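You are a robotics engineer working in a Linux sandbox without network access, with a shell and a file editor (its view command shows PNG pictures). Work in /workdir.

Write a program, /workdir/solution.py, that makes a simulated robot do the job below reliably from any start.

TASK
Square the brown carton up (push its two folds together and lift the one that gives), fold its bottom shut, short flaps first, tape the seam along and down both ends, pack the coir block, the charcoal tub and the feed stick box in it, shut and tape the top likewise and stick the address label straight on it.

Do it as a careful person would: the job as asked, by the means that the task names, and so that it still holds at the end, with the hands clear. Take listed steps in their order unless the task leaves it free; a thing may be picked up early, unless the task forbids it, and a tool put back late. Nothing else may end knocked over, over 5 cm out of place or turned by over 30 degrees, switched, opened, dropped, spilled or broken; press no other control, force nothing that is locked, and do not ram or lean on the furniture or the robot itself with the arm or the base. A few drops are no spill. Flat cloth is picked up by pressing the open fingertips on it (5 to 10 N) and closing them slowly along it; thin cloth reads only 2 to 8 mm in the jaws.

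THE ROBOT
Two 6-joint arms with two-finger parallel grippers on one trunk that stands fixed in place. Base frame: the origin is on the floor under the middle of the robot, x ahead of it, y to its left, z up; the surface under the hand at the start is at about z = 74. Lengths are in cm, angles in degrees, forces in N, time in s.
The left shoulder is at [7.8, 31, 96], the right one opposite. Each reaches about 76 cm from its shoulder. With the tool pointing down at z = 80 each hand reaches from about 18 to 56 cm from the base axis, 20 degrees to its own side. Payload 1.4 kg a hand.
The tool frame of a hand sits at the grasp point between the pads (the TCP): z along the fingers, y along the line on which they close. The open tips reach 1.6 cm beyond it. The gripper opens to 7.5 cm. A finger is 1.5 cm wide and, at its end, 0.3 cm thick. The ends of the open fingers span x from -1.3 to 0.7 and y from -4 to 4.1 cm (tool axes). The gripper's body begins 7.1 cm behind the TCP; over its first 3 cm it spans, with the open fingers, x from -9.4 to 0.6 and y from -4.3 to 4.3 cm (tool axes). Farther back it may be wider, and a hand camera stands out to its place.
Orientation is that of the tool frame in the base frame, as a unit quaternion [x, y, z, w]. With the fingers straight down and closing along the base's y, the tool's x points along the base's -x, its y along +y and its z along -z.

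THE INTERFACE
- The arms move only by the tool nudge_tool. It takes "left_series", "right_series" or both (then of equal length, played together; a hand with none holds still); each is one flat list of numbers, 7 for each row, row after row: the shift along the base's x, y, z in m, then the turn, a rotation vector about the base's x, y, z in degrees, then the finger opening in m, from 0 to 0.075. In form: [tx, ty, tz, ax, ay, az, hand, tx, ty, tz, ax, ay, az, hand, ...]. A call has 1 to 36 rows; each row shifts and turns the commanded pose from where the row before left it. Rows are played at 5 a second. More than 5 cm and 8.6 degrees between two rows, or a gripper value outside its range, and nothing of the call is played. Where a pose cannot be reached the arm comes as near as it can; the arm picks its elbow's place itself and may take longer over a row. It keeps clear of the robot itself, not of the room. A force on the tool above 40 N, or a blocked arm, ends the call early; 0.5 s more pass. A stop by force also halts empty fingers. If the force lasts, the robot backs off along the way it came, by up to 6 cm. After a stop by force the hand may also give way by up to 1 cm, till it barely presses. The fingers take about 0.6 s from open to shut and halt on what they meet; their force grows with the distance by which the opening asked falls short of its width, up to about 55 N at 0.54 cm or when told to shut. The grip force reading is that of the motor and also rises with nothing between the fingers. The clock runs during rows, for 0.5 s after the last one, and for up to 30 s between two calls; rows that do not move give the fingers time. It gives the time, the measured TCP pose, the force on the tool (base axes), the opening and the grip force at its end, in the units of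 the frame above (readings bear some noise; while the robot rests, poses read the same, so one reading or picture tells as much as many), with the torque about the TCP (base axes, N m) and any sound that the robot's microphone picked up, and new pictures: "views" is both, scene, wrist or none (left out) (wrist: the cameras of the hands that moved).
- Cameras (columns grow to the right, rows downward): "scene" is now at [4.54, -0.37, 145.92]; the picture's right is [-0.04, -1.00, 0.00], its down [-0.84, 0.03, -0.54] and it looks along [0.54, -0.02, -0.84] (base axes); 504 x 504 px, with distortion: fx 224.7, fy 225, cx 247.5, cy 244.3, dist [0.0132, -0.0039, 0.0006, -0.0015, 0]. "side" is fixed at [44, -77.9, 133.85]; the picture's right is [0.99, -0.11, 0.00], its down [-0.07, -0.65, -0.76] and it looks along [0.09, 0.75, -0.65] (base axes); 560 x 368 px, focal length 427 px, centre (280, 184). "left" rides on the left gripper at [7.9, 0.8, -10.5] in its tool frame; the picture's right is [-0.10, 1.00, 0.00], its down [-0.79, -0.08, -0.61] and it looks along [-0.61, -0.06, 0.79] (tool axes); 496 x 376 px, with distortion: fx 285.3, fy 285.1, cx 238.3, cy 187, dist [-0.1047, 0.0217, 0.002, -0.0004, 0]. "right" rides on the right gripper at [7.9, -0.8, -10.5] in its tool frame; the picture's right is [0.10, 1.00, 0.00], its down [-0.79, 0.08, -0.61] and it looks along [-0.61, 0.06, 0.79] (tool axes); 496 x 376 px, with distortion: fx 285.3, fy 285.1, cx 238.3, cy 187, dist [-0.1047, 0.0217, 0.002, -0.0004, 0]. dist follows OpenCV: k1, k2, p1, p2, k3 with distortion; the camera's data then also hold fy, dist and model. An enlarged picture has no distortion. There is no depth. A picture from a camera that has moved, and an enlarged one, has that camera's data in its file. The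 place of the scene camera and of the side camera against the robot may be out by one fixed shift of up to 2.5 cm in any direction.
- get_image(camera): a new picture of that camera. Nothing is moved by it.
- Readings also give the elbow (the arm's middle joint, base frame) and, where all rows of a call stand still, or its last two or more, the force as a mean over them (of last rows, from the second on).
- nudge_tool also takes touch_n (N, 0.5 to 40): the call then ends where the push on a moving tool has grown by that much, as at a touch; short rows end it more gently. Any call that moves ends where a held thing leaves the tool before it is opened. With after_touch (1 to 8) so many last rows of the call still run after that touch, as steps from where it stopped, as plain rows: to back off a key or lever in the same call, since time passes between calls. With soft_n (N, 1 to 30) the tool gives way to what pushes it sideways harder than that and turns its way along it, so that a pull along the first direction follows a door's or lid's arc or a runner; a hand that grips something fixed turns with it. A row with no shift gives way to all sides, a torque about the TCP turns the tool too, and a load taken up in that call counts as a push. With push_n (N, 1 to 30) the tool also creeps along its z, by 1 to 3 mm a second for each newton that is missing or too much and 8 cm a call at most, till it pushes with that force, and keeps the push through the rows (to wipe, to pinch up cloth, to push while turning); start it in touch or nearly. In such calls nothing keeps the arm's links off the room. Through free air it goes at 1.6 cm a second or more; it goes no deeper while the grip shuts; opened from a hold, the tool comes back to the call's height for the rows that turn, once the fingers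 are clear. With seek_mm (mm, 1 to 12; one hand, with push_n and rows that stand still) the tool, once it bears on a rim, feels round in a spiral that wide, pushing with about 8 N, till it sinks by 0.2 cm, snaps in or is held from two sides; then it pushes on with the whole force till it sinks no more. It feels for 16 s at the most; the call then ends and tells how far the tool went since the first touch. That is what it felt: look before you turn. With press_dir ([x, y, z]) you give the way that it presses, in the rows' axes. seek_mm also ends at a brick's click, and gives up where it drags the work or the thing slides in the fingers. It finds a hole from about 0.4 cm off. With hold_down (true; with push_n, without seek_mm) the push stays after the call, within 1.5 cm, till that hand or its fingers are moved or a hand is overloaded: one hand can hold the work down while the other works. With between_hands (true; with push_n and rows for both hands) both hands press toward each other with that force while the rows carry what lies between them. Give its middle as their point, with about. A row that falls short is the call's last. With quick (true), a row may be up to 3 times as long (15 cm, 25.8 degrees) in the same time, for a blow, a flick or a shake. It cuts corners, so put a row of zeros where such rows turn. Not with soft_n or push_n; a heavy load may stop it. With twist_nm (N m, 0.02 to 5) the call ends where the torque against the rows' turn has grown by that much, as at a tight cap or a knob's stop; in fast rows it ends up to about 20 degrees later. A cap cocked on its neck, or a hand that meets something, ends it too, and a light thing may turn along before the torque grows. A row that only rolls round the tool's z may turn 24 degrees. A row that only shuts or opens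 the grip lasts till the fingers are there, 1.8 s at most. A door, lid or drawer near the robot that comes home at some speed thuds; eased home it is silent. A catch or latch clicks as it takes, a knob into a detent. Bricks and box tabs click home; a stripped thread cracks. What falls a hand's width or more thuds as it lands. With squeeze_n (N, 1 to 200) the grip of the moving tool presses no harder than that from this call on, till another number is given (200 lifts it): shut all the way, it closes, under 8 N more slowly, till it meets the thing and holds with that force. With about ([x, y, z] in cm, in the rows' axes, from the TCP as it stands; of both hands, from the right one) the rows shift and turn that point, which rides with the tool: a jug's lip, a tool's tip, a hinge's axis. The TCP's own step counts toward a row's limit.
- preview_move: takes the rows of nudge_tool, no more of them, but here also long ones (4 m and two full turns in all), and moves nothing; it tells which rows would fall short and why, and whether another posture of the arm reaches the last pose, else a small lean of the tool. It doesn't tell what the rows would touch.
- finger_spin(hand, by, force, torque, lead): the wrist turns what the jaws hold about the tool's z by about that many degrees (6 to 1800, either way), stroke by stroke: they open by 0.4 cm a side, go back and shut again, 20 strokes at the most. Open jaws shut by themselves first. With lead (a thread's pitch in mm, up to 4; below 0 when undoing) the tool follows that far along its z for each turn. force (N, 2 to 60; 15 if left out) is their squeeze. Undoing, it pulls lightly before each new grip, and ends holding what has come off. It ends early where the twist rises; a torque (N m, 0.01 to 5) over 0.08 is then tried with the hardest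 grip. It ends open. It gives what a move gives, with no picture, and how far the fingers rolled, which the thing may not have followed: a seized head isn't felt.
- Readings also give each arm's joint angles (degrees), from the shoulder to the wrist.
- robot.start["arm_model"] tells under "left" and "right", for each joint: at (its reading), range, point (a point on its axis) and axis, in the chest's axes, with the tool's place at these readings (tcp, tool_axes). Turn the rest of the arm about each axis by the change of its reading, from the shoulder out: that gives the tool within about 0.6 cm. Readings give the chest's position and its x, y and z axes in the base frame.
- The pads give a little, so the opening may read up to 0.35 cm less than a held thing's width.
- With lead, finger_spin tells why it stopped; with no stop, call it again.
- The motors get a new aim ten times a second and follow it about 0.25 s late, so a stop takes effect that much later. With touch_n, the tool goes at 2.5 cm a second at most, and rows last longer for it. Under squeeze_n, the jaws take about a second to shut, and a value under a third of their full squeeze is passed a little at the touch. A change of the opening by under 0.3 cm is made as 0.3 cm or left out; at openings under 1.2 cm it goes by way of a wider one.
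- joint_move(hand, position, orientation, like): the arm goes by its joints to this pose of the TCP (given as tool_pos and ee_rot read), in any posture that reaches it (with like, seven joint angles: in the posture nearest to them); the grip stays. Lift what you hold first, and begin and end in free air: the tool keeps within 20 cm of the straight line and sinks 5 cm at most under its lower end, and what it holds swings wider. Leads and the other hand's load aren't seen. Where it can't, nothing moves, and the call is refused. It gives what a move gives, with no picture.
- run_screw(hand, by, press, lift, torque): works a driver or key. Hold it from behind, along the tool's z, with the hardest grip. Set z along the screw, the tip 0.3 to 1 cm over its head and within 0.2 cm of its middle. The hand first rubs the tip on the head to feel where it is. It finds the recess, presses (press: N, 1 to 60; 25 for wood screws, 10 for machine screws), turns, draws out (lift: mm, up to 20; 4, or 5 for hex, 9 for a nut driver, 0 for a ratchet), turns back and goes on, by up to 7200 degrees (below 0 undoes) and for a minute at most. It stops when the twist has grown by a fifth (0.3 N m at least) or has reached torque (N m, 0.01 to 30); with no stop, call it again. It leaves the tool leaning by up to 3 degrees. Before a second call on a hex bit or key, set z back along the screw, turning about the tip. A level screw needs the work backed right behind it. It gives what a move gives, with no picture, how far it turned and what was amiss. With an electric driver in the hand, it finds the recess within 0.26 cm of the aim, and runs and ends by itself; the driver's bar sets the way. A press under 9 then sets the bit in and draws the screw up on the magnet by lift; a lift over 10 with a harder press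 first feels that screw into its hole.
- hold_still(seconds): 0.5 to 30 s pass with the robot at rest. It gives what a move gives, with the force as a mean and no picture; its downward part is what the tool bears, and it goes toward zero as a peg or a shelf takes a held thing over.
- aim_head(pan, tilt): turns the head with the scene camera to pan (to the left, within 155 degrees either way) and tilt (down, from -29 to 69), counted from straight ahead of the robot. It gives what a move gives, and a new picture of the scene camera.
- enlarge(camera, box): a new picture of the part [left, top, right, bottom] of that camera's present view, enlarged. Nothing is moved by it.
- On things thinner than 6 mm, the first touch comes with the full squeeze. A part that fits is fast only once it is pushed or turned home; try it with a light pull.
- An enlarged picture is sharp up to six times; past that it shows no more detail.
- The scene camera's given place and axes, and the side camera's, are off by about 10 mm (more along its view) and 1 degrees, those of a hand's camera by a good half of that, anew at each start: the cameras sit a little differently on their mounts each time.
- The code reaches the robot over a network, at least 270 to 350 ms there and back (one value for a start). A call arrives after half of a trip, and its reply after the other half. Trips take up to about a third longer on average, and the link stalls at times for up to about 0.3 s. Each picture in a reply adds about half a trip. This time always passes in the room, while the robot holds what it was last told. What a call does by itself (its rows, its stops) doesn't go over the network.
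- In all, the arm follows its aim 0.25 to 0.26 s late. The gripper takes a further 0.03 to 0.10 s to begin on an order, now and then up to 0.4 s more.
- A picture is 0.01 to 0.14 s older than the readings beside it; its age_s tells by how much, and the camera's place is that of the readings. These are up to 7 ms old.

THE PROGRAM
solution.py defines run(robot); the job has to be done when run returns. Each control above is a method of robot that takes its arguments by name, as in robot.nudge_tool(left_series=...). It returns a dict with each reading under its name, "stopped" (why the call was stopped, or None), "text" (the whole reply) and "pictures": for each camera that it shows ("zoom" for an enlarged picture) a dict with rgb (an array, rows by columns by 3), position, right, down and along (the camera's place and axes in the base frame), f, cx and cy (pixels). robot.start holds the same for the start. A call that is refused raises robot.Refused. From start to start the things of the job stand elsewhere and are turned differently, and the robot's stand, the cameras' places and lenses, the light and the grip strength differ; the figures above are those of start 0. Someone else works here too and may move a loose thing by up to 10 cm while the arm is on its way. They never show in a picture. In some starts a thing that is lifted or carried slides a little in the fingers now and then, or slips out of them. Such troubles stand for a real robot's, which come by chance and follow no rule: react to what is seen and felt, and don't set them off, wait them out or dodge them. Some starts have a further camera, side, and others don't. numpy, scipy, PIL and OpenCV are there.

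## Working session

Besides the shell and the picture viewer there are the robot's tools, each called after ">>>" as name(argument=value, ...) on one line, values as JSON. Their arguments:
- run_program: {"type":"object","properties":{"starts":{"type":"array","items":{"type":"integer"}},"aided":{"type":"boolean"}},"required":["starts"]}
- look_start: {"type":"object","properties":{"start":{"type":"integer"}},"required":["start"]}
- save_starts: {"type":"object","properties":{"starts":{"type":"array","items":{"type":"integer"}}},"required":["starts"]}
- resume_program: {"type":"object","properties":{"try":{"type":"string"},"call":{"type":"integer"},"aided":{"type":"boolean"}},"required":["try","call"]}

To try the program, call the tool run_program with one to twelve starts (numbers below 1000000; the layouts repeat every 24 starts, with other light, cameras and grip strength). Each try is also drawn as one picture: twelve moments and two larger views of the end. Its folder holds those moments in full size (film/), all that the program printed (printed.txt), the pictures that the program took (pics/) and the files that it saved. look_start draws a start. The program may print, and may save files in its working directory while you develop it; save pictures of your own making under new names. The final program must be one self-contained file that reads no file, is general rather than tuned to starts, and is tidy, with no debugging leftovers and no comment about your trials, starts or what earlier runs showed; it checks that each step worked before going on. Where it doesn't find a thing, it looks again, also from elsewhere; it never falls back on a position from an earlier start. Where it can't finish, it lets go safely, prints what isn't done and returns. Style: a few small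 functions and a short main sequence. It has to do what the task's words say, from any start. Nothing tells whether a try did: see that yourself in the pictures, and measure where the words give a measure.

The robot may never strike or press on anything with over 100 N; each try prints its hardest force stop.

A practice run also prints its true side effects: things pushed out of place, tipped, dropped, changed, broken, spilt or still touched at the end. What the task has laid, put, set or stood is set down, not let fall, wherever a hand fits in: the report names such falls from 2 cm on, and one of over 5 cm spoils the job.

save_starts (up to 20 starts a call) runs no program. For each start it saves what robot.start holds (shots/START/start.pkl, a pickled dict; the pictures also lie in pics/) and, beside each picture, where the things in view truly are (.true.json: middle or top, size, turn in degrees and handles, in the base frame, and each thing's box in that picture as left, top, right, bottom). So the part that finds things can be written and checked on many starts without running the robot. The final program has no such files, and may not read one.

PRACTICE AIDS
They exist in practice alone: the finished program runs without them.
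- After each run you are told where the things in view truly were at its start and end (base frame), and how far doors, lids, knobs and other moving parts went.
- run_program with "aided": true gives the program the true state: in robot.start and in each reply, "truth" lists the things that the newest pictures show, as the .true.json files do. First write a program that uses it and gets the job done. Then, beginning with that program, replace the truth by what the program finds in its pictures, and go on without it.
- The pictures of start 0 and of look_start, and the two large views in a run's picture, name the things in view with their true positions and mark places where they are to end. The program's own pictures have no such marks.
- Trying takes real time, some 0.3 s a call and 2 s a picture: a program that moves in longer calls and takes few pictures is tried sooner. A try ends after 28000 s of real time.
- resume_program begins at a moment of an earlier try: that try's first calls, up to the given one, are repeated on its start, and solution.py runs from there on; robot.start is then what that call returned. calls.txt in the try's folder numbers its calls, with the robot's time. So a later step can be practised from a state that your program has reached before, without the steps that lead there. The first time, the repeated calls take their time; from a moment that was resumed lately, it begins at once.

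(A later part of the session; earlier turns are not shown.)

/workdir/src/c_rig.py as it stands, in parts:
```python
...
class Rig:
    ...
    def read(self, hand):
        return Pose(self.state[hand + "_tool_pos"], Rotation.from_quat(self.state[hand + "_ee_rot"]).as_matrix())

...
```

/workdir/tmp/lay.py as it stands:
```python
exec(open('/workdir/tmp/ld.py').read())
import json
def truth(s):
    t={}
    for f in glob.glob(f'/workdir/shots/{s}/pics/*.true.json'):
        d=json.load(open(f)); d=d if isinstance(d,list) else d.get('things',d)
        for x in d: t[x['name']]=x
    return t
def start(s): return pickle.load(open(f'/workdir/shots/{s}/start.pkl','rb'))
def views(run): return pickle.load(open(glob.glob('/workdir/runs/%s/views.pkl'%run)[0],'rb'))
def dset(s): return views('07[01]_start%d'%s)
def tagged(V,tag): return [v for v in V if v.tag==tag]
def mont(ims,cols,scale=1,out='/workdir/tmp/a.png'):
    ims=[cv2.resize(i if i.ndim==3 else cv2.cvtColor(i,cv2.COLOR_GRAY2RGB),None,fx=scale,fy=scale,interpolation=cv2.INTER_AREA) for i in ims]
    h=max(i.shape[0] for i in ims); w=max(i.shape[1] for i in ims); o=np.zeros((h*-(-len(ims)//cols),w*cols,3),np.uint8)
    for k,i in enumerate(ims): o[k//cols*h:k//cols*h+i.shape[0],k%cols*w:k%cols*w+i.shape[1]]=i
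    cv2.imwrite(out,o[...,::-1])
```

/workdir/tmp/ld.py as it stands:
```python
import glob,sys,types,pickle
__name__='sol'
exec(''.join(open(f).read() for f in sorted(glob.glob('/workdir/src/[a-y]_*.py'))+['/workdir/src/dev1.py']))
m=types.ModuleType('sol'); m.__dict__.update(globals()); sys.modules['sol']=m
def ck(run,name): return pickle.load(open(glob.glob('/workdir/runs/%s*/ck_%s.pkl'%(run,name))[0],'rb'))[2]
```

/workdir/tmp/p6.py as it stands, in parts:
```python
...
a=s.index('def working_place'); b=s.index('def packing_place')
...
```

View /workdir/runs/089_start82/film.png

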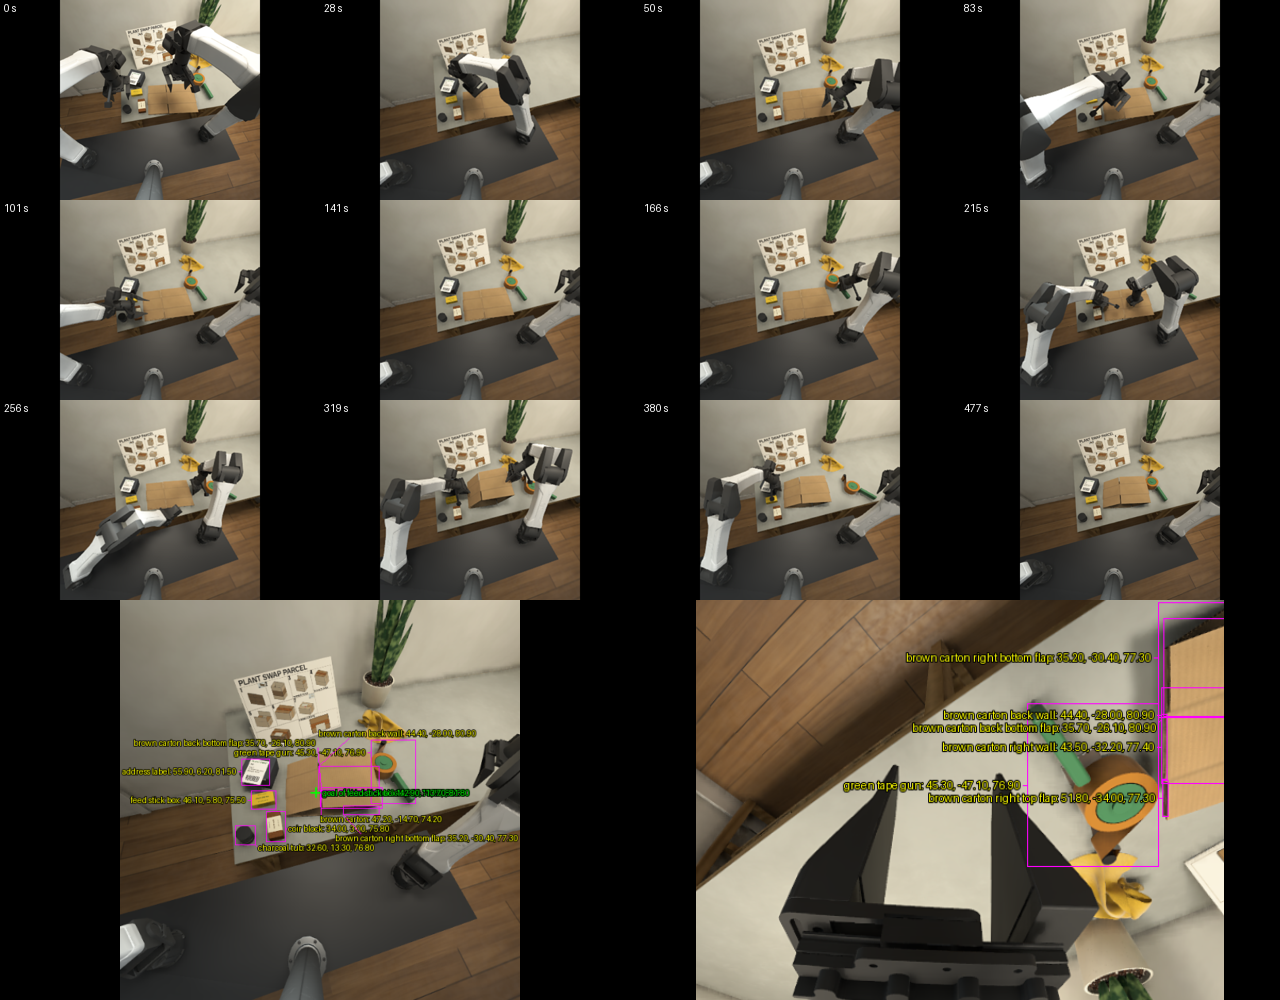

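```bash
cd /workdir && grep -v "^    \(locate\|look_round\)" runs/090_start87/log.txt | cut -c1-160 | head -24; grep -n "ease_open\|slide_flat" runs/090_start87/trace.txt | cut -c1-200 | head -24; python - <<'EOF'
exec(open('/workdir/tmp/lay.py').read())
for r in ('090_start87','090_start82','084_start15','082_start6','088_start78'):
    j=ck(r,0)
    print(r,[a.errors.round(1) for a in j.rig.arms.values()],[a.mount.round(1) for a in j.rig.arms.values()],j.rig.head.pos.round(1))
EOF
cat runs/089_start82/calls.txt | awk '{printf "%s:%s:%s ", $1,$2,substr($4,1,3)}' | cut -c900-2600
```

```text
-- 0 find the things done, call 50, t 158, real 307
   > move the tape gun 0 30 -6.5 -1 0 room 1.7 0s
    confirm:1152  tape g P(44.4,-45.3,74.0;5) err [-0.3 -0.1] 1
-- 1 lay the tape gun ready done, call 62, t 202, real 370
   > open the carton P(45.0,-11.6,74.0;6) room 1.4 3s
   > slide the carton (array([ 0.2,  0.1, -1. ]), array([0.8, 0.6, 0.2])) room 2.1 0s
   > slide the carton (array([ 0.,  0., -1.]), array([-0.8, -0.6,  0. ])) room 4.0 0s
    again P(42.9,-9.6,74.0;1) P(42.7,-9.6,74.0;1)
   > open the carton P(44.6,-11.3,74.0;5) room 0.9 0s
   > square the carton 36 0.15 room 0.9 0s
   > square the carton 0 room 2.6 0s
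Trouble: the right hand felt nothing where it should have.
   > open the carton P(44.7,-11.3,74.0;4) room 1.0 0s
   > square the carton 36 0.15 room 1.0 0s
   > square the carton 0 room 2.6 0s
Trouble: the right hand felt nothing where it should have.
   > open the carton P(44.7,-11.3,74.0;4) room 1.0 0s
   > square the carton 36 0.15 room 1.0 0s
   > square the carton 0 room 2.6 0s
Trouble: the right hand felt nothing where it should have.
   > open the carton P(44.7,-11.3,74.0;4) room 1.0 0s
   > square the carton 36 0.15 room 1.0 0s
   > square the carton 0 room 2.6 0s
Trouble: the right hand felt nothing where it should have.
74:  #63 t215 slide_flat:1476 trav. L tip[45.8  7.8 83.8] lag[ 0.1 -0.   0.1] F[-3.  3.  1.] w0.00
76:  #64 t217 slide_flat:1476 trav. L tip[41.6 -3.2 77.1] lag[-0.1 -0.  -0. ] F[-4.  6.  1.] w0.00
79:  #65 t222 slide_flat:1476 trav. R tip[ 42.1 -25.5  77.2] lag[-0.1  0.2  0.1] F[-0.  0.  1.] w0.00
81:  #66 t226 slide_flat:1478 touc. L tip[41.8 -3.2 75.1] lag[0. 0. 0.] F[-1. -2.  3.] w0.00
83:  #67 t227 slide_flat:1478 touc. L tip[41.8 -3.2 75.1] lag[0. 0. 0.] F[ 1. -3.  1.] w0.00
85:  #68 t231 slide_flat:1478 touc. R tip[ 42.  -25.5  74.2] lag[0. 0. 0.] F[ 1. -1.  2.] w0.00
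87:  #69 t232 slide_flat:1478 touc. R tip[ 42.  -25.5  74.2] lag[0. 0. 0.] F[1. 0. 2.] w0.00
90:  #71 t236 slide_flat:1482 _mv2. L tip[41.7 -3.2 74.9] lag[ 0.9 -0.3  0.9] F[ 1. -1.  9.] w0.00 R tip[ 42.  -25.5  74.1] lag[-0.2 -0.   0.4] F[-2. -0. 12.] w0.00
92:  #72 t238 slide_flat:1483 _mv2. L tip[43.1 -5.2 74.9] lag[-0.1  1.1  0.7] F[-7.  8.  9.] w0.00 R tip[ 45.  -27.4  74.1] lag[-1.9  0.5  0.4] F[-6.  2.  8.] w0.00
94:  #73 t241 slide_flat:1484 _mv2. L tip[43.2 -5.2 78.6] lag[ 0.  -0.  -0.2] F[ 4. -4. -0.] w0.00 R tip[ 45.  -27.4  77.9] lag[-0.   0.1 -0.2] F[-0.  0. -1.] w0.00
96:  #74 t249 slide_flat:1486 park. L tip[29.1 41.1 97.1] lag[ 0.1 -0.  -0.1] F[2. 1. 1.] w0.00
98:  #75 t251 slide_flat:1486 park. L tip[23.4 42.5 97.7] lag[-0.   0.2  0. ] F[2. 1. 0.] w0.00
100:  #76 t255 slide_flat:1486 park. R tip[ 20.5 -56.9  97.4] lag[-0.1  0.1 -0. ] F[ 1. -0. -2.] w0.00
105:  #78 t260 ease_open:1505 trav. R tip[ 43.8 -39.2  76.6] lag[-0.1  0.  -0. ] F[ 4. -2.  0.] w0.00
107:  #79 t262 ease_open:1506 _mv2. R tip[ 43.8 -39.1  75.6] lag[-0.1  0.   0. ] F[-2. -0.  2.] w0.00
109:  #80 t265 ease_open:1507 touc. R tip[ 43.7 -39.1  73. ] lag[-0.1  0.1  0.3] F[ 0. -0.  5.] w0.00
125:  #87 t279 ease_open:1505 trav. R tip[ 43.5 -39.1  76.6] lag[-0.3  0.1 -0. ] F[ 2. -1.  1.] w0.00
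127:  #88 t280 ease_open:1506 _mv2. R tip[ 43.5 -39.1  75.4] lag[-0.3  0.1 -0.1] F[0. 1. 0.] w0.00
129:  #89 t284 ease_open:1507 touc. R tip[ 43.7 -39.2  73. ] lag[0. 0. 0.] F[-3.  0.  1.] w0.00
131:  #90 t285 ease_open:1507 touc. R tip[ 43.7 -39.2  72.9] lag[-0.1  0.   0.3] F[-3. -0.  5.] w0.00
147:  #97 t300 ease_open:1505 trav. R tip[ 43.8 -39.3  76.7] lag[-0.  -0.2  0. ] F[-0.  0.  2.] w0.00
149:  #98 t301 ease_open:1506 _mv2. R tip[ 43.7 -39.3  75.5] lag[-0.  -0.1 -0.1] F[0. 0. 1.] w0.00
151:  #99 t304 ease_open:1507 touc. R tip[ 43.7 -39.1  72.9] lag[-0.1  0.   0.3] F[-1. -1.  8.] w0.00
167:  #106 t318 ease_open:1505 trav. R tip[ 43.9 -39.3  76.4] lag[ 0.2 -0.1 -0.2] F[ 1. -1.  1.] w0.00
090_start87 [array([-0.1,  0.7,  0.1, -2.5, -0.8,  0.5, -1.2, -0.3,  0.3,  0.6, -0.9, -0.1,  0.3,  0.4,  0.1]), array([ 0.2,  0.5,  0.3, -0.7,  0.2,  3.7,  0.3, -0.1, -0.7, -0.1, -0.2,  0.2, -0.4, -0.7, -0.3])] [array([0. , 0.3, 0.3]), array([0., 0., 0.])] [-1.4  1.9 -1.3]
090_start82 [array([-0.1,  1.5,  0.2,  0.3, -0.7,  2. ,  0.5, -0.7,  0.3,  0.1, -0.6, -0.1, -0.7,  0.3, -0.3]), array([-0. , -0.8,  1.3, -0. , -0.8, -3.6,  0.6,  0.6, -0.2, -0.3, -0.2, -0. , -0.1, -0.3, -0.1])] [array([0., 0., 0.]), array([ 1.2,  0.1, -1.3])] [-3.6 -1.7 -0.7]
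084_start15 [array([-0.1,  0.3,  0.2, -2.5, -0.8,  1.7, -0.9, -0.3,  0.3,  0.6, -0.5, -0.1,  0.3, -0.1,  0.1]), array([-0. , -0.7,  1.5, -1.9,  0.2,  3.3, -0.1, -0. ,  0.4, -0.4,  0. , -0. , -0.2, -0.5,  0. ])] [array([ 0.7, -0. , -0.5]), array([ 0. ,  0.2, -0.4])] [ 1.3  2.5 -2.1]
082_start6 [array([-0. ,  1.1,  0. ,  3.3,  1.8,  1.5,  1.5, -0.1,  0.2,  0.1, -0.1, -0. , -0.2, -0.4, -0. ]), array([-0. , -0.6,  1.3, -5.7, -0.2,  0.3, -1.3,  0. , -0.3, -1.4,  0.2, -0. , -0.6, -0.3, -0.5])] [array([ 0.2, -0.6, -0.7]), array([0., 0., 0.])] [-3.  -2.3  0.3]
088_start78 [array([ 0.2,  0.6,  0.4,  3. ,  1.8,  0.5,  1.5, -0.2, -0. ,  0.6, -0.6,  0.2,  0.2,  0. ,  0. ]), array([ 0.3, -0. ,  1. , -6.8, -0.2, -1.1, -1.9, -0.7,  0.7, -0.9, -0.1,  0.3,  0. , -0.2, -0.1])] [array([-0.1, -0.4,  0.1]), array([ 0.3, -0.2, -0.8])] [ 0.3  0.9 -0.5]
d 74:221.8:nud 75:229.4:nud 76:234.9:nud 77:235.2:enl 78:239.1:nud 79:240.4:nud 80:243.0:nud 81:244.6:nud 82:245.0:enl 83:252.2:nud 84:253.5:nud 85:256.2:nud 86:257.7:nud 87:258.0:enl 88:264.8:nud 89:267.7:nud 90:271.5:nud 91:277.8:nud 92:282.3:nud 93:285.8:nud 94:286.1:enl 95:293.2:nud 96:296.3:nud 97:296.6:enl 98:302.5:nud 99:306.4:nud 100:306.8:enl 101:310.1:nud 102:315.0:nud 103:316.4:nud 104:318.6:nud 105:320.0:nud 106:321.3:nud 107:322.7:nud 108:323.8:nud 109:328.6:nud 110:332.5:nud 111:332.8:enl 112:334.0:enl 113:340.7:nud 114:344.6:nud 115:345.0:enl 116:348.3:nud 117:353.6:nud 118:355.1:nud 119:357.3:nud 120:359.0:nud 121:360.0:nud 122:361.5:nud 123:362.5:nud 124:367.5:nud 125:371.8:nud 126:372.1:enl 127:373.5:enl 128:379.8:nud 129:383.6:nud 130:384.0:enl 131:387.6:nud 132:393.5:nud 133:394.6:nud 134:396.8:nud 135:398.3:nud 136:399.5:nud 137:401.0:nud 138:402.1:nud 139:406.9:nud 140:411.0:nud 141:411.3:enl 142:412.6:enl 143:414.7:enl 144:420.9:nud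 145:421.3:get 146:426.3:nud 147:427.8:nud 148:429.6:nud 149:432.7:nud 150:434.2:nud 151:435.6:nud 152:437.3:nud 153:438.7:nud 154:440.2:nud 155:444.1:nud 156:444.6:enl 157:446.0:enl 158:448.2:enl 159:454.1:nud 160:454.5:get 161:459.7:nud 162:461.1:nud 163:463.0:nud 164:466.3:nud 165:468.9:nud 166:470.3:nud 167:472.0:nud 168:476.3:nud 169:476.6:enl 
```

```bash
cd /workdir && wc -l src/*.py && cat src/h_square.py
```

```text
   210 src/a_geo.py
   118 src/b_view.py
   123 src/b_wshape.py
   139 src/c_rig.py
   122 src/d_cal.py
   118 src/dev1.py
   174 src/e_plan.py
    67 src/f_carton.py
    40 src/g_a_things.py
    76 src/g_job.py
   166 src/g_look.py
   138 src/g_see.py
   183 src/h_square.py
    37 src/harness.py
   152 src/i_turn.py
   131 src/j_flaps.py
   275 src/k_tape.py
   191 src/l_pack.py
    95 src/m_label.py
    81 src/y_main.py
  2636 total


# ---------------------------------------------------------------- squaring the carton up
# Each of the four poses below is given in the flat carton's frame, for a choice of lean and the walls' angle.

def on_strip(lean, angle=0, outward=0, height=0.4):
    """The left fingertips on the strip of the lower flap that the upper one leaves bare."""
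    return placed(vec(-11.9 - outward, 0, height), tool_axes(vec(sin(lean[0]), -lean[1], -cos(lean[0])), Y), TIP)


def at_fold(lean, angle, gap=0):
    """The right fingertips beside the fold that gives."""
    point = vec(-3, -11.2 - WIDTH * cos(angle) - gap, max(0.15, WIDTH * sin(angle) - 0.3 - angle / 70))
    return placed(point, rot(Y, -lean) @ tool_axes(vec(0, sin(8), -cos(8)), -X), TIP)


def slid(angle):
    """The carton is moved to the right while it is bent, to leave room on its left."""
    return Y * np.interp(angle, (32, 95), (0, -8))


def at_foot(lean, angle, gap=0):
    """The left fingertips against the fold that stays on the table."""
    point = vec(-1, 11.1 + (CARD - 0.9 * cos(angle)) / sin(angle) + gap, 1.3) + slid(angle)
    along = X * lean + rot(X, -np.interp(angle, (40, 90, 110), (20, 40, 50))) @ -Z
    return placed(point, tool_axes(along, -X), TIP)


def over_fold(lean, angle, gap=0):
    """The right fingers, a little open, astride the raised fold."""
    axes = rot(Y, -lean) @ tool_axes(vec(0, sin(40), -cos(40)), -X)
    reach = np.interp(angle, (35, 50, 70, 90, 110), (4, 3.3, 2.5, 2, 1.5))
    height = 0.7 + WIDTH * (1 if 90 < angle < 109 else sin(angle))
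    return placed(vec(-1, reach - gap - 11 - WIDTH * cos(angle), height) + slid(angle), axes, TIP + Y * 1.5)


SQUARING = {on_strip: ("left", list(product((36, 32, 42), (0.15, 0.4))), (2, 45, 85), SHUT),
            at_fold: ("right", (0, 15, -15, 30), (2, 45, 85), SHUT),
            at_foot: ("left", (0.3, 0, 0.6), (32, 70, 90, 108), SHUT),
            over_fold: ("right", (0, 15, -15, 30, 37), (32, 70, 108, 135), 3)}


def bent(flat, angle):
    return Carton(flat @ Pose(slid(angle)), angle)


def squaring_rooms(job, flat, part, lean):
    hand, _, angles, width = SQUARING[part]
    for angle, gap in [(angle, 0) for angle in angles] + [(32, 4.5), (95, 3)] * (part is over_fold):
        pose, carton = flat @ part(lean, angle, gap) + Z * gap / 2, bent(flat, angle) if part in (at_foot, over_fold) else Carton(flat, angle)
        boxes = job.space.boxes(["carton"]) if part is over_fold else job.around(carton)
        yield job.space.room(hand, pose, boxes, width, touch=(pose @ TIP, 6)) + (0.7 if part is at_foot else 0)
    if part is on_strip:
        yield job.space.stand.gaps(job.space.balls(hand, flat @ on_strip(lean, 0, 2), width)[:-2]).min() - 0.9


def squaring_lean(job, part):
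    leans = SQUARING[part][1]
    return job.space.best(leans, lambda lean: squaring_rooms(job, job.carton.pose, part, lean),
                          "square the carton", lambda lean: leans.index(lean) / 4, 1.5, -0.3)


def squaring_reach(job, flat):
    """The room for each of the four poses; the strongest leans are kept in reserve."""
    for part, (_, leans, _, _) in SQUARING.items():
        yield max(min(squaring_rooms(job, flat, part, lean)) for lean in leans[:4])


def squaring_place(job):
    """Where the flat carton is best opened: on the table, within both hands' reach and clear of the other things."""
    flat, things = job.carton.pose, job.space.boxes(["carton", "table"])
    gap = lambda carton: things.gaps(carton.balls()).min()
    places = [flat] + [level(x, flat.pos[1] + aside, yaw) for x, aside, yaw in product(
        np.arange(max(43, job.edge + 15), 55, 2), range(-10, 11, 2), range(-24, 13, 6))]

    def rooms(place):
        yield 2 * ((place @ vec(-14.3, 0, 0))[0] - job.edge)
        yield gap(Carton(place)) + (2 if place is flat else -0.5)
        yield min(gap(Carton(flat.towards(place, part))) for part in (0.3, 0.6)) + 1.5 - min(1, gap(job.carton))
        yield min(gap(bent(place @ Pose(Y * 2.5), 135)), gap(bent(place, 70)))
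        yield from squaring_reach(job, place)
    cost = lambda place: 0 if place is flat else 0.6 + flat.gap(place)[0] / 30 + flat.gap(place)[1] / 80
    return job.space.best(places, rooms, "open the carton", cost, 1.6, -0.3)


def see_flat(job):
    flat = search(job, FLAT, job.carton.pose @ FLAT_MIDDLE, 24, "carton")
    job.expect(Carton(flat))


def slide_flat(job, goal):
    """A fingertip of each hand presses on the flat carton and slides it over the table."""
    rig, space = job.rig, job.space
    path = [job.carton.pose.towards(goal, part) for part in np.linspace(0, 1, 4)]
    spots, ways, boxes = {"left": vec(-1, 6.5, 1), "right": vec(-1, -16, 1.1)}, {}, space.boxes(["carton"])
    for hand, spot in spots.items():
        others = ([space.balls("left", pose, SHUT) for pose in ways["left"]] if ways else
                  [carried(flat, np.array([(0, -19, 12, 11)])) for flat in path])
        rooms = lambda axes: (space.room(hand, touching(flat @ spot, axes, Z), boxes, SHUT, other, (flat @ spot, 4))
                              for flat, other in zip(path, others))
        axes = space.best(tips_first(tool_turns(48, 12)), rooms, "slide the carton", lambda axes: 5 + 5 * axes[2, 2])
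        ways[hand] = [touching(flat @ spot, axes, Z) for flat in path]
        space.travel(hand, ways[hand][0] + Z * 2, width=SHUT)
    for hand, way in ways.items():
        ways[hand] = [pose + Z * lower for lower in [(rig.touch(hand, -Z, 3.9).pos - way[0].pos)[2]] for pose in way]
    confirm_flat(job)
    pressed = lambda poses, pull: {hand: [job.press(hand, pose, pull * unit(way[-1].pos - way[0].pos) - Z * 7)
                                          for pose in way[poses]] for hand, way in ways.items()}
    rig.move(pressed(np.s_[:1], 0), speed=0.5, rest=1)
    rig.move(pressed(np.s_[:], 3), speed=0.8, rest=1)
    rig.move({hand: [rig.pose(hand), rig.pose(hand) + Z * 4] for hand in SIDE}, speed=1)
    job.expect(Carton(goal))
    job.park()
    see_flat(job)


def confirm_flat(job):
    """Checks that the flat carton still lies there, and gives its pose by its edges."""
    flat = job.carton.pose
    seen = look_again(job, job.rig.zoom(around_point(flat @ FLAT_MIDDLE, 24)), FLAT, flat)
    if seen is None or seen.gap(flat)[0] > 1.2:
        raise Failed("the carton was not under the hands")
    return seen


def ease_open(job):
    """The left hand holds the lower wall down while the right one pushes its fold in and lifts it."""
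    rig, space = job.rig, job.space
    left_lean, right_lean = squaring_lean(job, on_strip), squaring_lean(job, at_fold)
    flat, lower = job.carton.pose, {}
    for hand, beside in (("right", at_fold(right_lean, 0, 1.5)), ("left", on_strip(left_lean, 0, 2, 0.1))):
        space.travel(hand, flat @ beside + Z * 2.5, width=SHUT)
        rig.move({hand: flat @ beside + Z * 1.4}, speed=1)
        lower[hand] = Z * (rig.touch(hand, -Z, 2.9).pos - (flat @ beside).pos)[2]
        flat = confirm_flat(job)
    left = lambda outward, height: flat @ on_strip(left_lean, 0, outward, height) + lower["left"]
    right = lambda angle, gap=0: flat @ at_fold(right_lean, angle, gap) + lower["right"]
    hold = lambda force: job.press("left", left(0, 0.4), flat.axes @ vec(0, -force, -16))
    push = lambda angle: job.press("right", right(angle), flat.axes @ vec(0, np.interp(angle, (20, 60), (7, 3)), 2 * (angle > 3)))
    rig.move({"left": [left(2, 0.75), left(0, 0.75), left(0, 0.3), hold(0)]}, speed=0.4, rest=2)
    rig.move({"right": [right(0, 1), push(0)], "left": [hold(0), hold(3)]}, speed=0.5, rest=1)
    for angles in (np.linspace(4, 30, 7), np.linspace(34, 85, 12)):
        rig.move({"right": [push(angle) for angle in angles]}, speed=0.6, rest=1)
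    rig.move({"right": [right(70), right(55), right(36), right(36, 2.5) + Z * 3], "left": [hold(2)] + [hold(0)] * 3}, speed=1)
    rig.move({"left": [left(0, 0.6), left(1.5, 2), left(5, 5)]}, speed=1)
    job.expect(Carton(flat, 32))


def bend_square(job):
    """Pushes the two folds together and on past square, so that the walls spring back to it."""
    rig, space, start = job.rig, job.space, job.carton.angle
    flat = job.carton.pose @ Pose(-slid(start))
    left_lean, right_lean = squaring_lean(job, at_foot), squaring_lean(job, over_fold)
    left = lambda angle, force, gap=0: job.press("left", flat @ at_foot(left_lean, angle, gap), flat.axes @ Y * -force)
    right = lambda angle, force, gap=0: job.press("right", flat @ over_fold(right_lean, angle, gap), flat.axes @ Y * force)
    space.travel("left", left(start, 0, 1) + Z * 5, width=SHUT)
    space.travel("right", right(start, 0, 4.5) + Z * 2, width=3)
    confirm_carton(job)
    rig.move({"left": [left(start, 0, 1), left(start, 0, 0.5)],
              "right": [right(start, 0, 4) + Z * 0.6, right(start, 0, 1) + Z * 0.3]}, speed=1.2)
    angles = np.linspace(start, 108, 16)
    rig.move({"left": [left(angle, 2) for angle in angles], "right": [right(angle, 2) for angle in angles]}, speed=0.8, rest=1)
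    rig.move({"right": [right(111, 1), right(116, 0), right(116, 0), right(116, 0)],
              "left": [left(110, 0), left(110, 0, 1.5) + Z, left(110, 0, 4) + Z * 4.5, left(110, 0, 13) + Z * 16]}, speed=1)
    rig.move({"right": [right(angle, 0) for angle in np.linspace(116, 142, 6)]}, speed=0.8, rest=8)
    rig.move({"right": [right(angle, 0) for angle in np.linspace(142, 95, 8)] + [right(95, 0, 3) + Z * 2.5]}, speed=1.2)
    job.expect(Carton(flat @ Pose(slid(95) + Y * 2.4), 86))


def square_up(job):
    if job.carton.angle < 12:
        for attempt in range(3):
            flat, place = job.carton.pose, squaring_place(job)
            if place is flat or all(place.gap(flat) < vec(1.5, 7)) and min(squaring_reach(job, flat)) > 0.2:
                break
            slide_flat(job, place)
        ease_open(job)
        see_carton(job)
    if 12 <= job.carton.angle < 80:
        bend_square(job)
        see_carton(job)
    if job.carton.angle < 80:
        raise Failed("the carton did not stay square")
```

```bash
cd /workdir && cat src/d_cal.py src/g_look.py
```

```text
# ---------------------------------------------------------------- calibration on the flat carton

FLAT_MIDDLE = vec(0, -7.5, 1)
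FLAT_EDGES = Edges([edge for s in (-1, 1) for edge in (
    ((12.7 * s, -24.5, 1.25), (12.7 * s, -5, 1.25), (s, 0, 0)),
    ((12.7 * s, -3, 0.3), (12.7 * s, 10, 0.3), (s, 0, 0)),
    ((6 * s, 10.7, 0.5), (11.5 * s, 10.7, 0.5), Y),
    ((6 * s, -25.7, 1.2), (11.5 * s, -25.7, 1.2), -Y),
    ((0.3 * s, 11.1, 0.6), (4 * s, 11.1, 0.6), Y),
    ((0.3 * s, -26.1, 1.1), (4 * s, -26.1, 1.1), -Y))])
ARM_SPREAD = vec(1, 1.5, 1.5, 5, 3, 4, 2, 2, 1.5, 1, 1, 1, 0.5, 0.5, 0.5)
HEAD_SPREAD = vec(1.5, 1.5, 1.5, 1, 1, 1)


def looking_pose(hand, eye, target, fingers_side):
    """The tool pose that puts the hand's camera at eye, with the target just above the fingers."""
    down = tool_axes(target - eye, fingers_side)
    axes = np.column_stack([-down[:, 1], down[:, 0], down[:, 2]]) @ rot(X, -11)
    return Pose(eye, axes) @ hand_camera(hand).inverse()


def looking_poses(space, hand, middle, count):
    """Poses for looking at a point on the table that differ as much as can be in the wrist's joints."""
    arm, boxes, other, options = space.rig.arms[hand], space.boxes(), space.other(hand), []
    for back, aside, height, side in product((-24, -14, -4, 4), range(-22, 23, 11), (26, 33), range(0, 360, 30)):
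        pose = looking_pose(hand, middle + vec(back, aside, height), middle, heading(side))
        q, margin = arm.joints(pose)
        if (margin > 8 and q[1] > -15 and q[2] < 135 and abs(q[4]) < 60 and (pose @ hand_camera(hand)).pos[0] > 21
                and space.room(hand, pose, boxes, OPEN, other) > 1.5 and boxes.gaps(space.balls(hand, pose)).min() > 7):
            options.append((q, pose))
    if not options:
        return []
    weight = vec(1, 0.5, 0.5, 1, 1, 0.5)
    chosen = [min(options, key=lambda o: o[1].axes[2, 2] + abs(o[0][5]) / 300)]
    while len(chosen) < min(count, len(options)):
        chosen.append(max(options, key=lambda o: min(norm((o[0] - c[0]) * weight) for c in chosen)))
    ordered = chosen[:1]
    while len(ordered) < len(chosen):
        left = [c for c in chosen if not any(c is o for o in ordered)]
        ordered.append(min(left, key=lambda c: norm(c[0] - ordered[-1][0])))
    return [pose for _, pose in ordered]


class Survey:
    """Fits the errors of both arms and of the head to pictures of the flat carton."""

    def __init__(self, rig, carton):
        self.rig, self.matches = rig, []
        self.eye = rig.whole.nominal.pos
        self.start = vec(*carton.pos[:2], bearing(carton.axes[:, 0]))
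        self.spread = np.concatenate([ARM_SPREAD, ARM_SPREAD, HEAD_SPREAD, (4, 4, 4)])
        self.values = np.zeros(len(self.spread))
        self.apply(self.values)

    def apply(self, values):
        for arm, errors in zip(self.rig.arms.values(), (values[:15], values[15:30])):
            arm.set_errors(errors)
        self.rig.head = Pose(values[30:33]) @ Pose().turned(from_rotvec(values[33:36]), self.eye)
        self.carton = level(*(self.start + values[36:]))

    def misfit(self, values):
        self.apply(values)
        parts = [values / self.spread]
        for hand, arm in self.rig.arms.items():
            for q in self.anchors(hand):
                parts.append((arm.pose_at(q).pos - tool_pose(hand, q).pos) / 0.7)
        for match in self.matches:
            self.rig.locate(match.view)
            pixels = match.misfit(self.carton) / match.scale
            parts.append(0.25 * np.sign(pixels) * np.sqrt(np.log1p(pixels ** 2)))
        return np.concatenate(parts)

    @staticmethod
    def anchors(hand):
        """Postures with the hand straight down, where the readings place the fingertips well."""
        return [joints_for(hand, Pose((x, y * SIDE[hand], 80), DOWN))[0] for x, y in ((32, 32), (32, 8), (48, 20))]

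    def solve(self):
        self.values = least_squares(self.misfit, self.values, x_scale=self.spread, max_nfev=12).x
        self.apply(self.values)

    def add(self, view, reach):
        """Takes a picture into the fit, if it shows enough of the carton's outline."""
        edges, own = FLAT_EDGES, np.zeros(6)
        pose = lambda x: Pose(x[:3]) @ self.carton.turned(from_rotvec(x[3:]), view.camera.pos)
        shift = best_shift(view, edges, self.carton, reach)
        for window in (18, 10, 5, 3):
            match = Match(view, edges, pose(own), window, shift)
            own = least_squares(lambda x: np.r_[match.misfit(pose(x)), x[:3] / 2, x[3:] / 4], own,
                                loss="cauchy", f_scale=window / 6).x
            shift = (0, 0)
        if (abs(match.misfit(pose(own))) < 1).sum() < 70:
            return False
        self.matches.append(match)
        for match.scale in (20.0, 1.5):
            self.solve()
        return True


def find_mount(arm, views):
    """Where the hand's camera sits on its mount, from the fingertips in its pictures."""
    tips, view = fingertips([v.rgb for v in views]), copy.copy(views[0])

    def misfit(shift):
        view.camera = view.nominal + shift
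        return (view.pixels([(0.6, -3.9, 1.6), (0.6, 3.9, 1.6)]) - tips).ravel()
    fit = least_squares(misfit, np.zeros(3))
    if abs(fit.fun).max() < 4 and norm(fit.x) < 3:
        arm.mount = fit.x




def fit_flat(view, pose):
    """The flat carton's pose by its edges in one picture, and how many points bear it out."""
    change, at = np.zeros(3), lambda change: pose @ level(*change, 0)
    shift = best_shift(view, FLAT_EDGES, pose, 27)
    for window in (18, 10, 5, 4):
        match = Match(view, FLAT_EDGES, at(change), window, shift)
        change = least_squares(lambda x: np.r_[match.misfit(at(x)), x], change, loss="cauchy", f_scale=window / 5).x
        shift = (0, 0)
    return at(change), (abs(match.misfit(at(change))) < 2).sum()


# ---------------------------------------------------------------- looking round

def around_point(point, radius):
    return point + CUBE * (radius, radius, 3)


def views_of(job, middle, radius):
    """Pictures of a part of the table: from the head, again with the arms parked, then from the hands."""
    yield job.rig.zoom(around_point(middle, radius))
    job.park()
    yield job.rig.zoom(around_point(middle, radius + 10))
    for hand in SIDE:
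        for pose in looking_poses(job.space, hand, middle, 2):
            job.space.travel(hand, pose, rest=1)
            yield job.rig.look(hand)
        job.park(hand)


def spot(job, view, kind, middle, radius, least=0.35):
    """The pose of a thing that a picture shows on the table within the radius, or None."""
    allowed = lambda at: norm((at - middle)[:2]) < radius and job.edge - 2 < at[0] < job.edge + 46
    return Sight(view, job.hidden(view, middle, kind is not FLAT)).find(kind.shape, kind.yaws, allowed, kind.z, least)


def search(job, kind, middle, radius, what):
    for view in views_of(job, middle, radius):
        pose = spot(job, view, kind, middle, radius)
        if pose:
            return pose
    raise Failed("the %s is not to be seen" % what)


def locate(job, name, middle=None, radius=14):
    """Looks for a thing round where it was; else farther off, and then more closely where it is found."""
    kind, middle = KINDS[name], job.places[name].pos if middle is None else middle
    pose = radius <= 20 and spot(job, job.rig.zoom(around_point(middle, radius)), kind, middle, radius)
    if not pose:
        pose = search(job, kind, search(job, kind, middle, 30, name).pos, 18 if name == GUN else 12, name)
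    job.put(name, pose)


def rim_strength(view, seen, rim, blur):
    """A function that tells how well the rim of a thing in some pose lies on the picture's edges, from 0 to 1."""
    tint = cv2.split(cv2.GaussianBlur(tints(view.rgb), (0, 0), blur))

    def strength(pose):
        at, normal = rim.in_view(view, pose)
        shown = view.shows(at, 2 * blur) & (sample(seen, at, 0) > 0)
        across = at[shown, None] + blur * normal[shown, None] * vec(-1.5, 0, 1.5)[:, None]
        steps = np.linalg.norm([np.diff(sample(channel, across)) for channel in tint], axis=0).sum(1) ** 2
        return (steps / (steps + 0.02)).sum() / (0.7 * len(steps) + 0.3 * len(at))
    return strength


def steepness(view):
    """How far a camera looks down, in degrees; a flat view tells badly how far off a thing is."""
    return np.degrees(np.arcsin(-view.camera.axes[2, 2]))


def look_again(job, view, kind, before):
    """The pose in which a new picture shows a thing, or None if it has been moved."""
    seen = np.uint8(~job.hidden(view, before.pos, kind is not FLAT))
    per_cm, pose = view.focal[0] / norm(view.camera.pos - before.pos), before
    turn = 40 * (len(kind.yaws) > 1) / np.ptp(kind.rim.points, axis=0).max()
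    for step, reach in ((0.4, 14), (0.2, 3), (0.08, 2)):
        strength = rim_strength(view, seen, kind.rim, max(1, 0.4 * step * per_cm))
        moves = step * np.array(list(product(range(-reach, reach + 1), range(-reach, reach + 1), {-2 * turn, 0, 2 * turn})))
        pose = max((pose @ level(*move, 0) for move in moves), key=lambda pose: strength(pose) - norm(pose.pos - before.pos) / 80)
    found, ahead = strength(pose) > 0.3, heading(bearing(view.camera.axes[:, 2]))
    if steepness(view) < 44:
        pose -= 0.7 * ahead * ((pose.pos - before.pos) @ ahead)
    return pose if found and pose.gap(before)[0] < 2.3 else None


def confirm(job, view, name):
    """Checks in a new picture that a thing still lies there, and gives the small shift that it shows."""
    before = job.places[name]
    pose = look_again(job, view, KINDS[name], before)
    if pose is None:
        raise Failed("the %s was not under the hand" % name)
    job.put(name, pose)
    return pose @ before.inverse()


def pick_up(job, hand, name, pose, grip, balls, thickness, opening, squeeze):
    """Comes down on a thing, making sure on the way that it is still there, and lifts it."""
    rig = job.rig
    job.space.travel(hand, pose @ grip + Z * 7, width=opening, rest=1)
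    view = rig.look(hand)
    pose = confirm(job, view, name) @ pose
    if not rig.feel(hand, [pose @ grip + Z * 4.5, pose @ grip], 1.2, 14):
        raise Failed("the hand met something on its way to the " + name)
    if steepness(view) > 34:
        confirm(job, rig.look(hand), name)
    if abs(rig.set_grip(hand, SHUT, squeeze_n=squeeze) - thickness) > 0.6:
        raise Failed("the hand missed the " + name)
    job.hold(hand, name, grip, balls)
    rig.move({hand: rig.aim(hand) + Z * 5}, speed=1.5, rest=1)
    if abs(rig.width(hand) - thickness) > 0.6:
        raise Failed("the %s slipped" % name)


def table_edge(sight, flat):
    """Where the table begins, as far as the robot's stand lets it be seen."""
    xs = np.arange(19.5, flat.pos[0], 0.25)
    pixels = sight.view.pixels([[(x, y, TABLE) for y in range(-55, 10)] for x in xs])
    table = (sample(sight.evidence["plain"], pixels) > 0).mean(1) > 0.2
    return xs[np.argmax(np.convolve(table, np.ones(8), "valid"))]


def poster_box(sight, edge):
    """The poster as a wall, from the step in brightness at its foot."""
    bright, line = tints(sight.view.rgb)[..., 2], np.outer(np.linspace(-19, 19, 40), Y)

    def step(pose):
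        before, behind = (sight.view.pixels(pose @ (line + X * depth)) for depth in (-0.7, 0.9))
        plain = np.minimum(*(sample(sight.evidence["plain"], pixels) for pixels in (before, behind))) > 0
        return ((sample(bright, behind) - sample(bright, before)).clip(-0.15, 0.15) * plain).mean()
    foot = max((level(*place) for place in product(np.arange(edge + 36, edge + 58, 0.7), (-25, -15, -5), range(-30, 31, 2))),
               key=step)
    return foot @ Pose(axes=rot(Y, 15)) @ Pose((10, 0, 12)), vec(10, 30, 18)


def look_round(job):
    """Finds the flat carton, the table's edge, the poster and all the things."""
    flat = search(job, FLAT, vec(42, -22, TABLE), 28, "carton")
    job.seen = Carton(flat)
    job.expect(job.seen)
    view = job.rig.zoom(around_point(vec(52, -18, TABLE), 42))
    sight = Sight(view, job.hidden(view, flat.pos, False))
    job.edge = table_edge(sight, flat)
    job.space.things["poster"] = [poster_box(sight, job.edge)]
    for name in KINDS:
        middle = vec(job.edge + 20, flat.pos[1] + (-35 if name == GUN else 24), TABLE)
        pose = spot(job, view, KINDS[name], middle, 30)
        locate(job, name, *((pose.pos, 14) if pose else (middle, 30)))


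def calibrate(job):
    """Both hands and the head look at the flat carton, which tells how far their readings are off."""
    rig, space = job.rig, job.space
    survey = Survey(rig, job.carton.pose)
    look_from_head = lambda: rig.zoom(survey.carton @ (FLAT_MIDDLE + CUBE * (16, 23, 1)))
    survey.add(look_from_head(), 45)
    for hand in ("right", "left"):
        views = []
        for pose in looking_poses(space, hand, survey.carton @ FLAT_MIDDLE, 7):
            space.travel(hand, pose, rest=2)
            views.append(rig.look(hand))
            find_mount(rig.arms[hand], views)
            survey.add(rig.locate(views[-1]), 66 if len(views) < 3 else 36)
        job.park(hand)
    flat, count = fit_flat(look_from_head(), survey.carton)
    if count < 70 or flat.gap(survey.carton)[0] > 0.3 or len(survey.matches) < 10:
        raise Failed("the carton did not lie still, or was hard to see")


def get_to_know(job):
    job.rig.move(PARK, speed=4)
    job.rig.face_table()
    look_round(job)
    calibrate(job)
    look_round(job)
    job.homes = dict(job.places)
```

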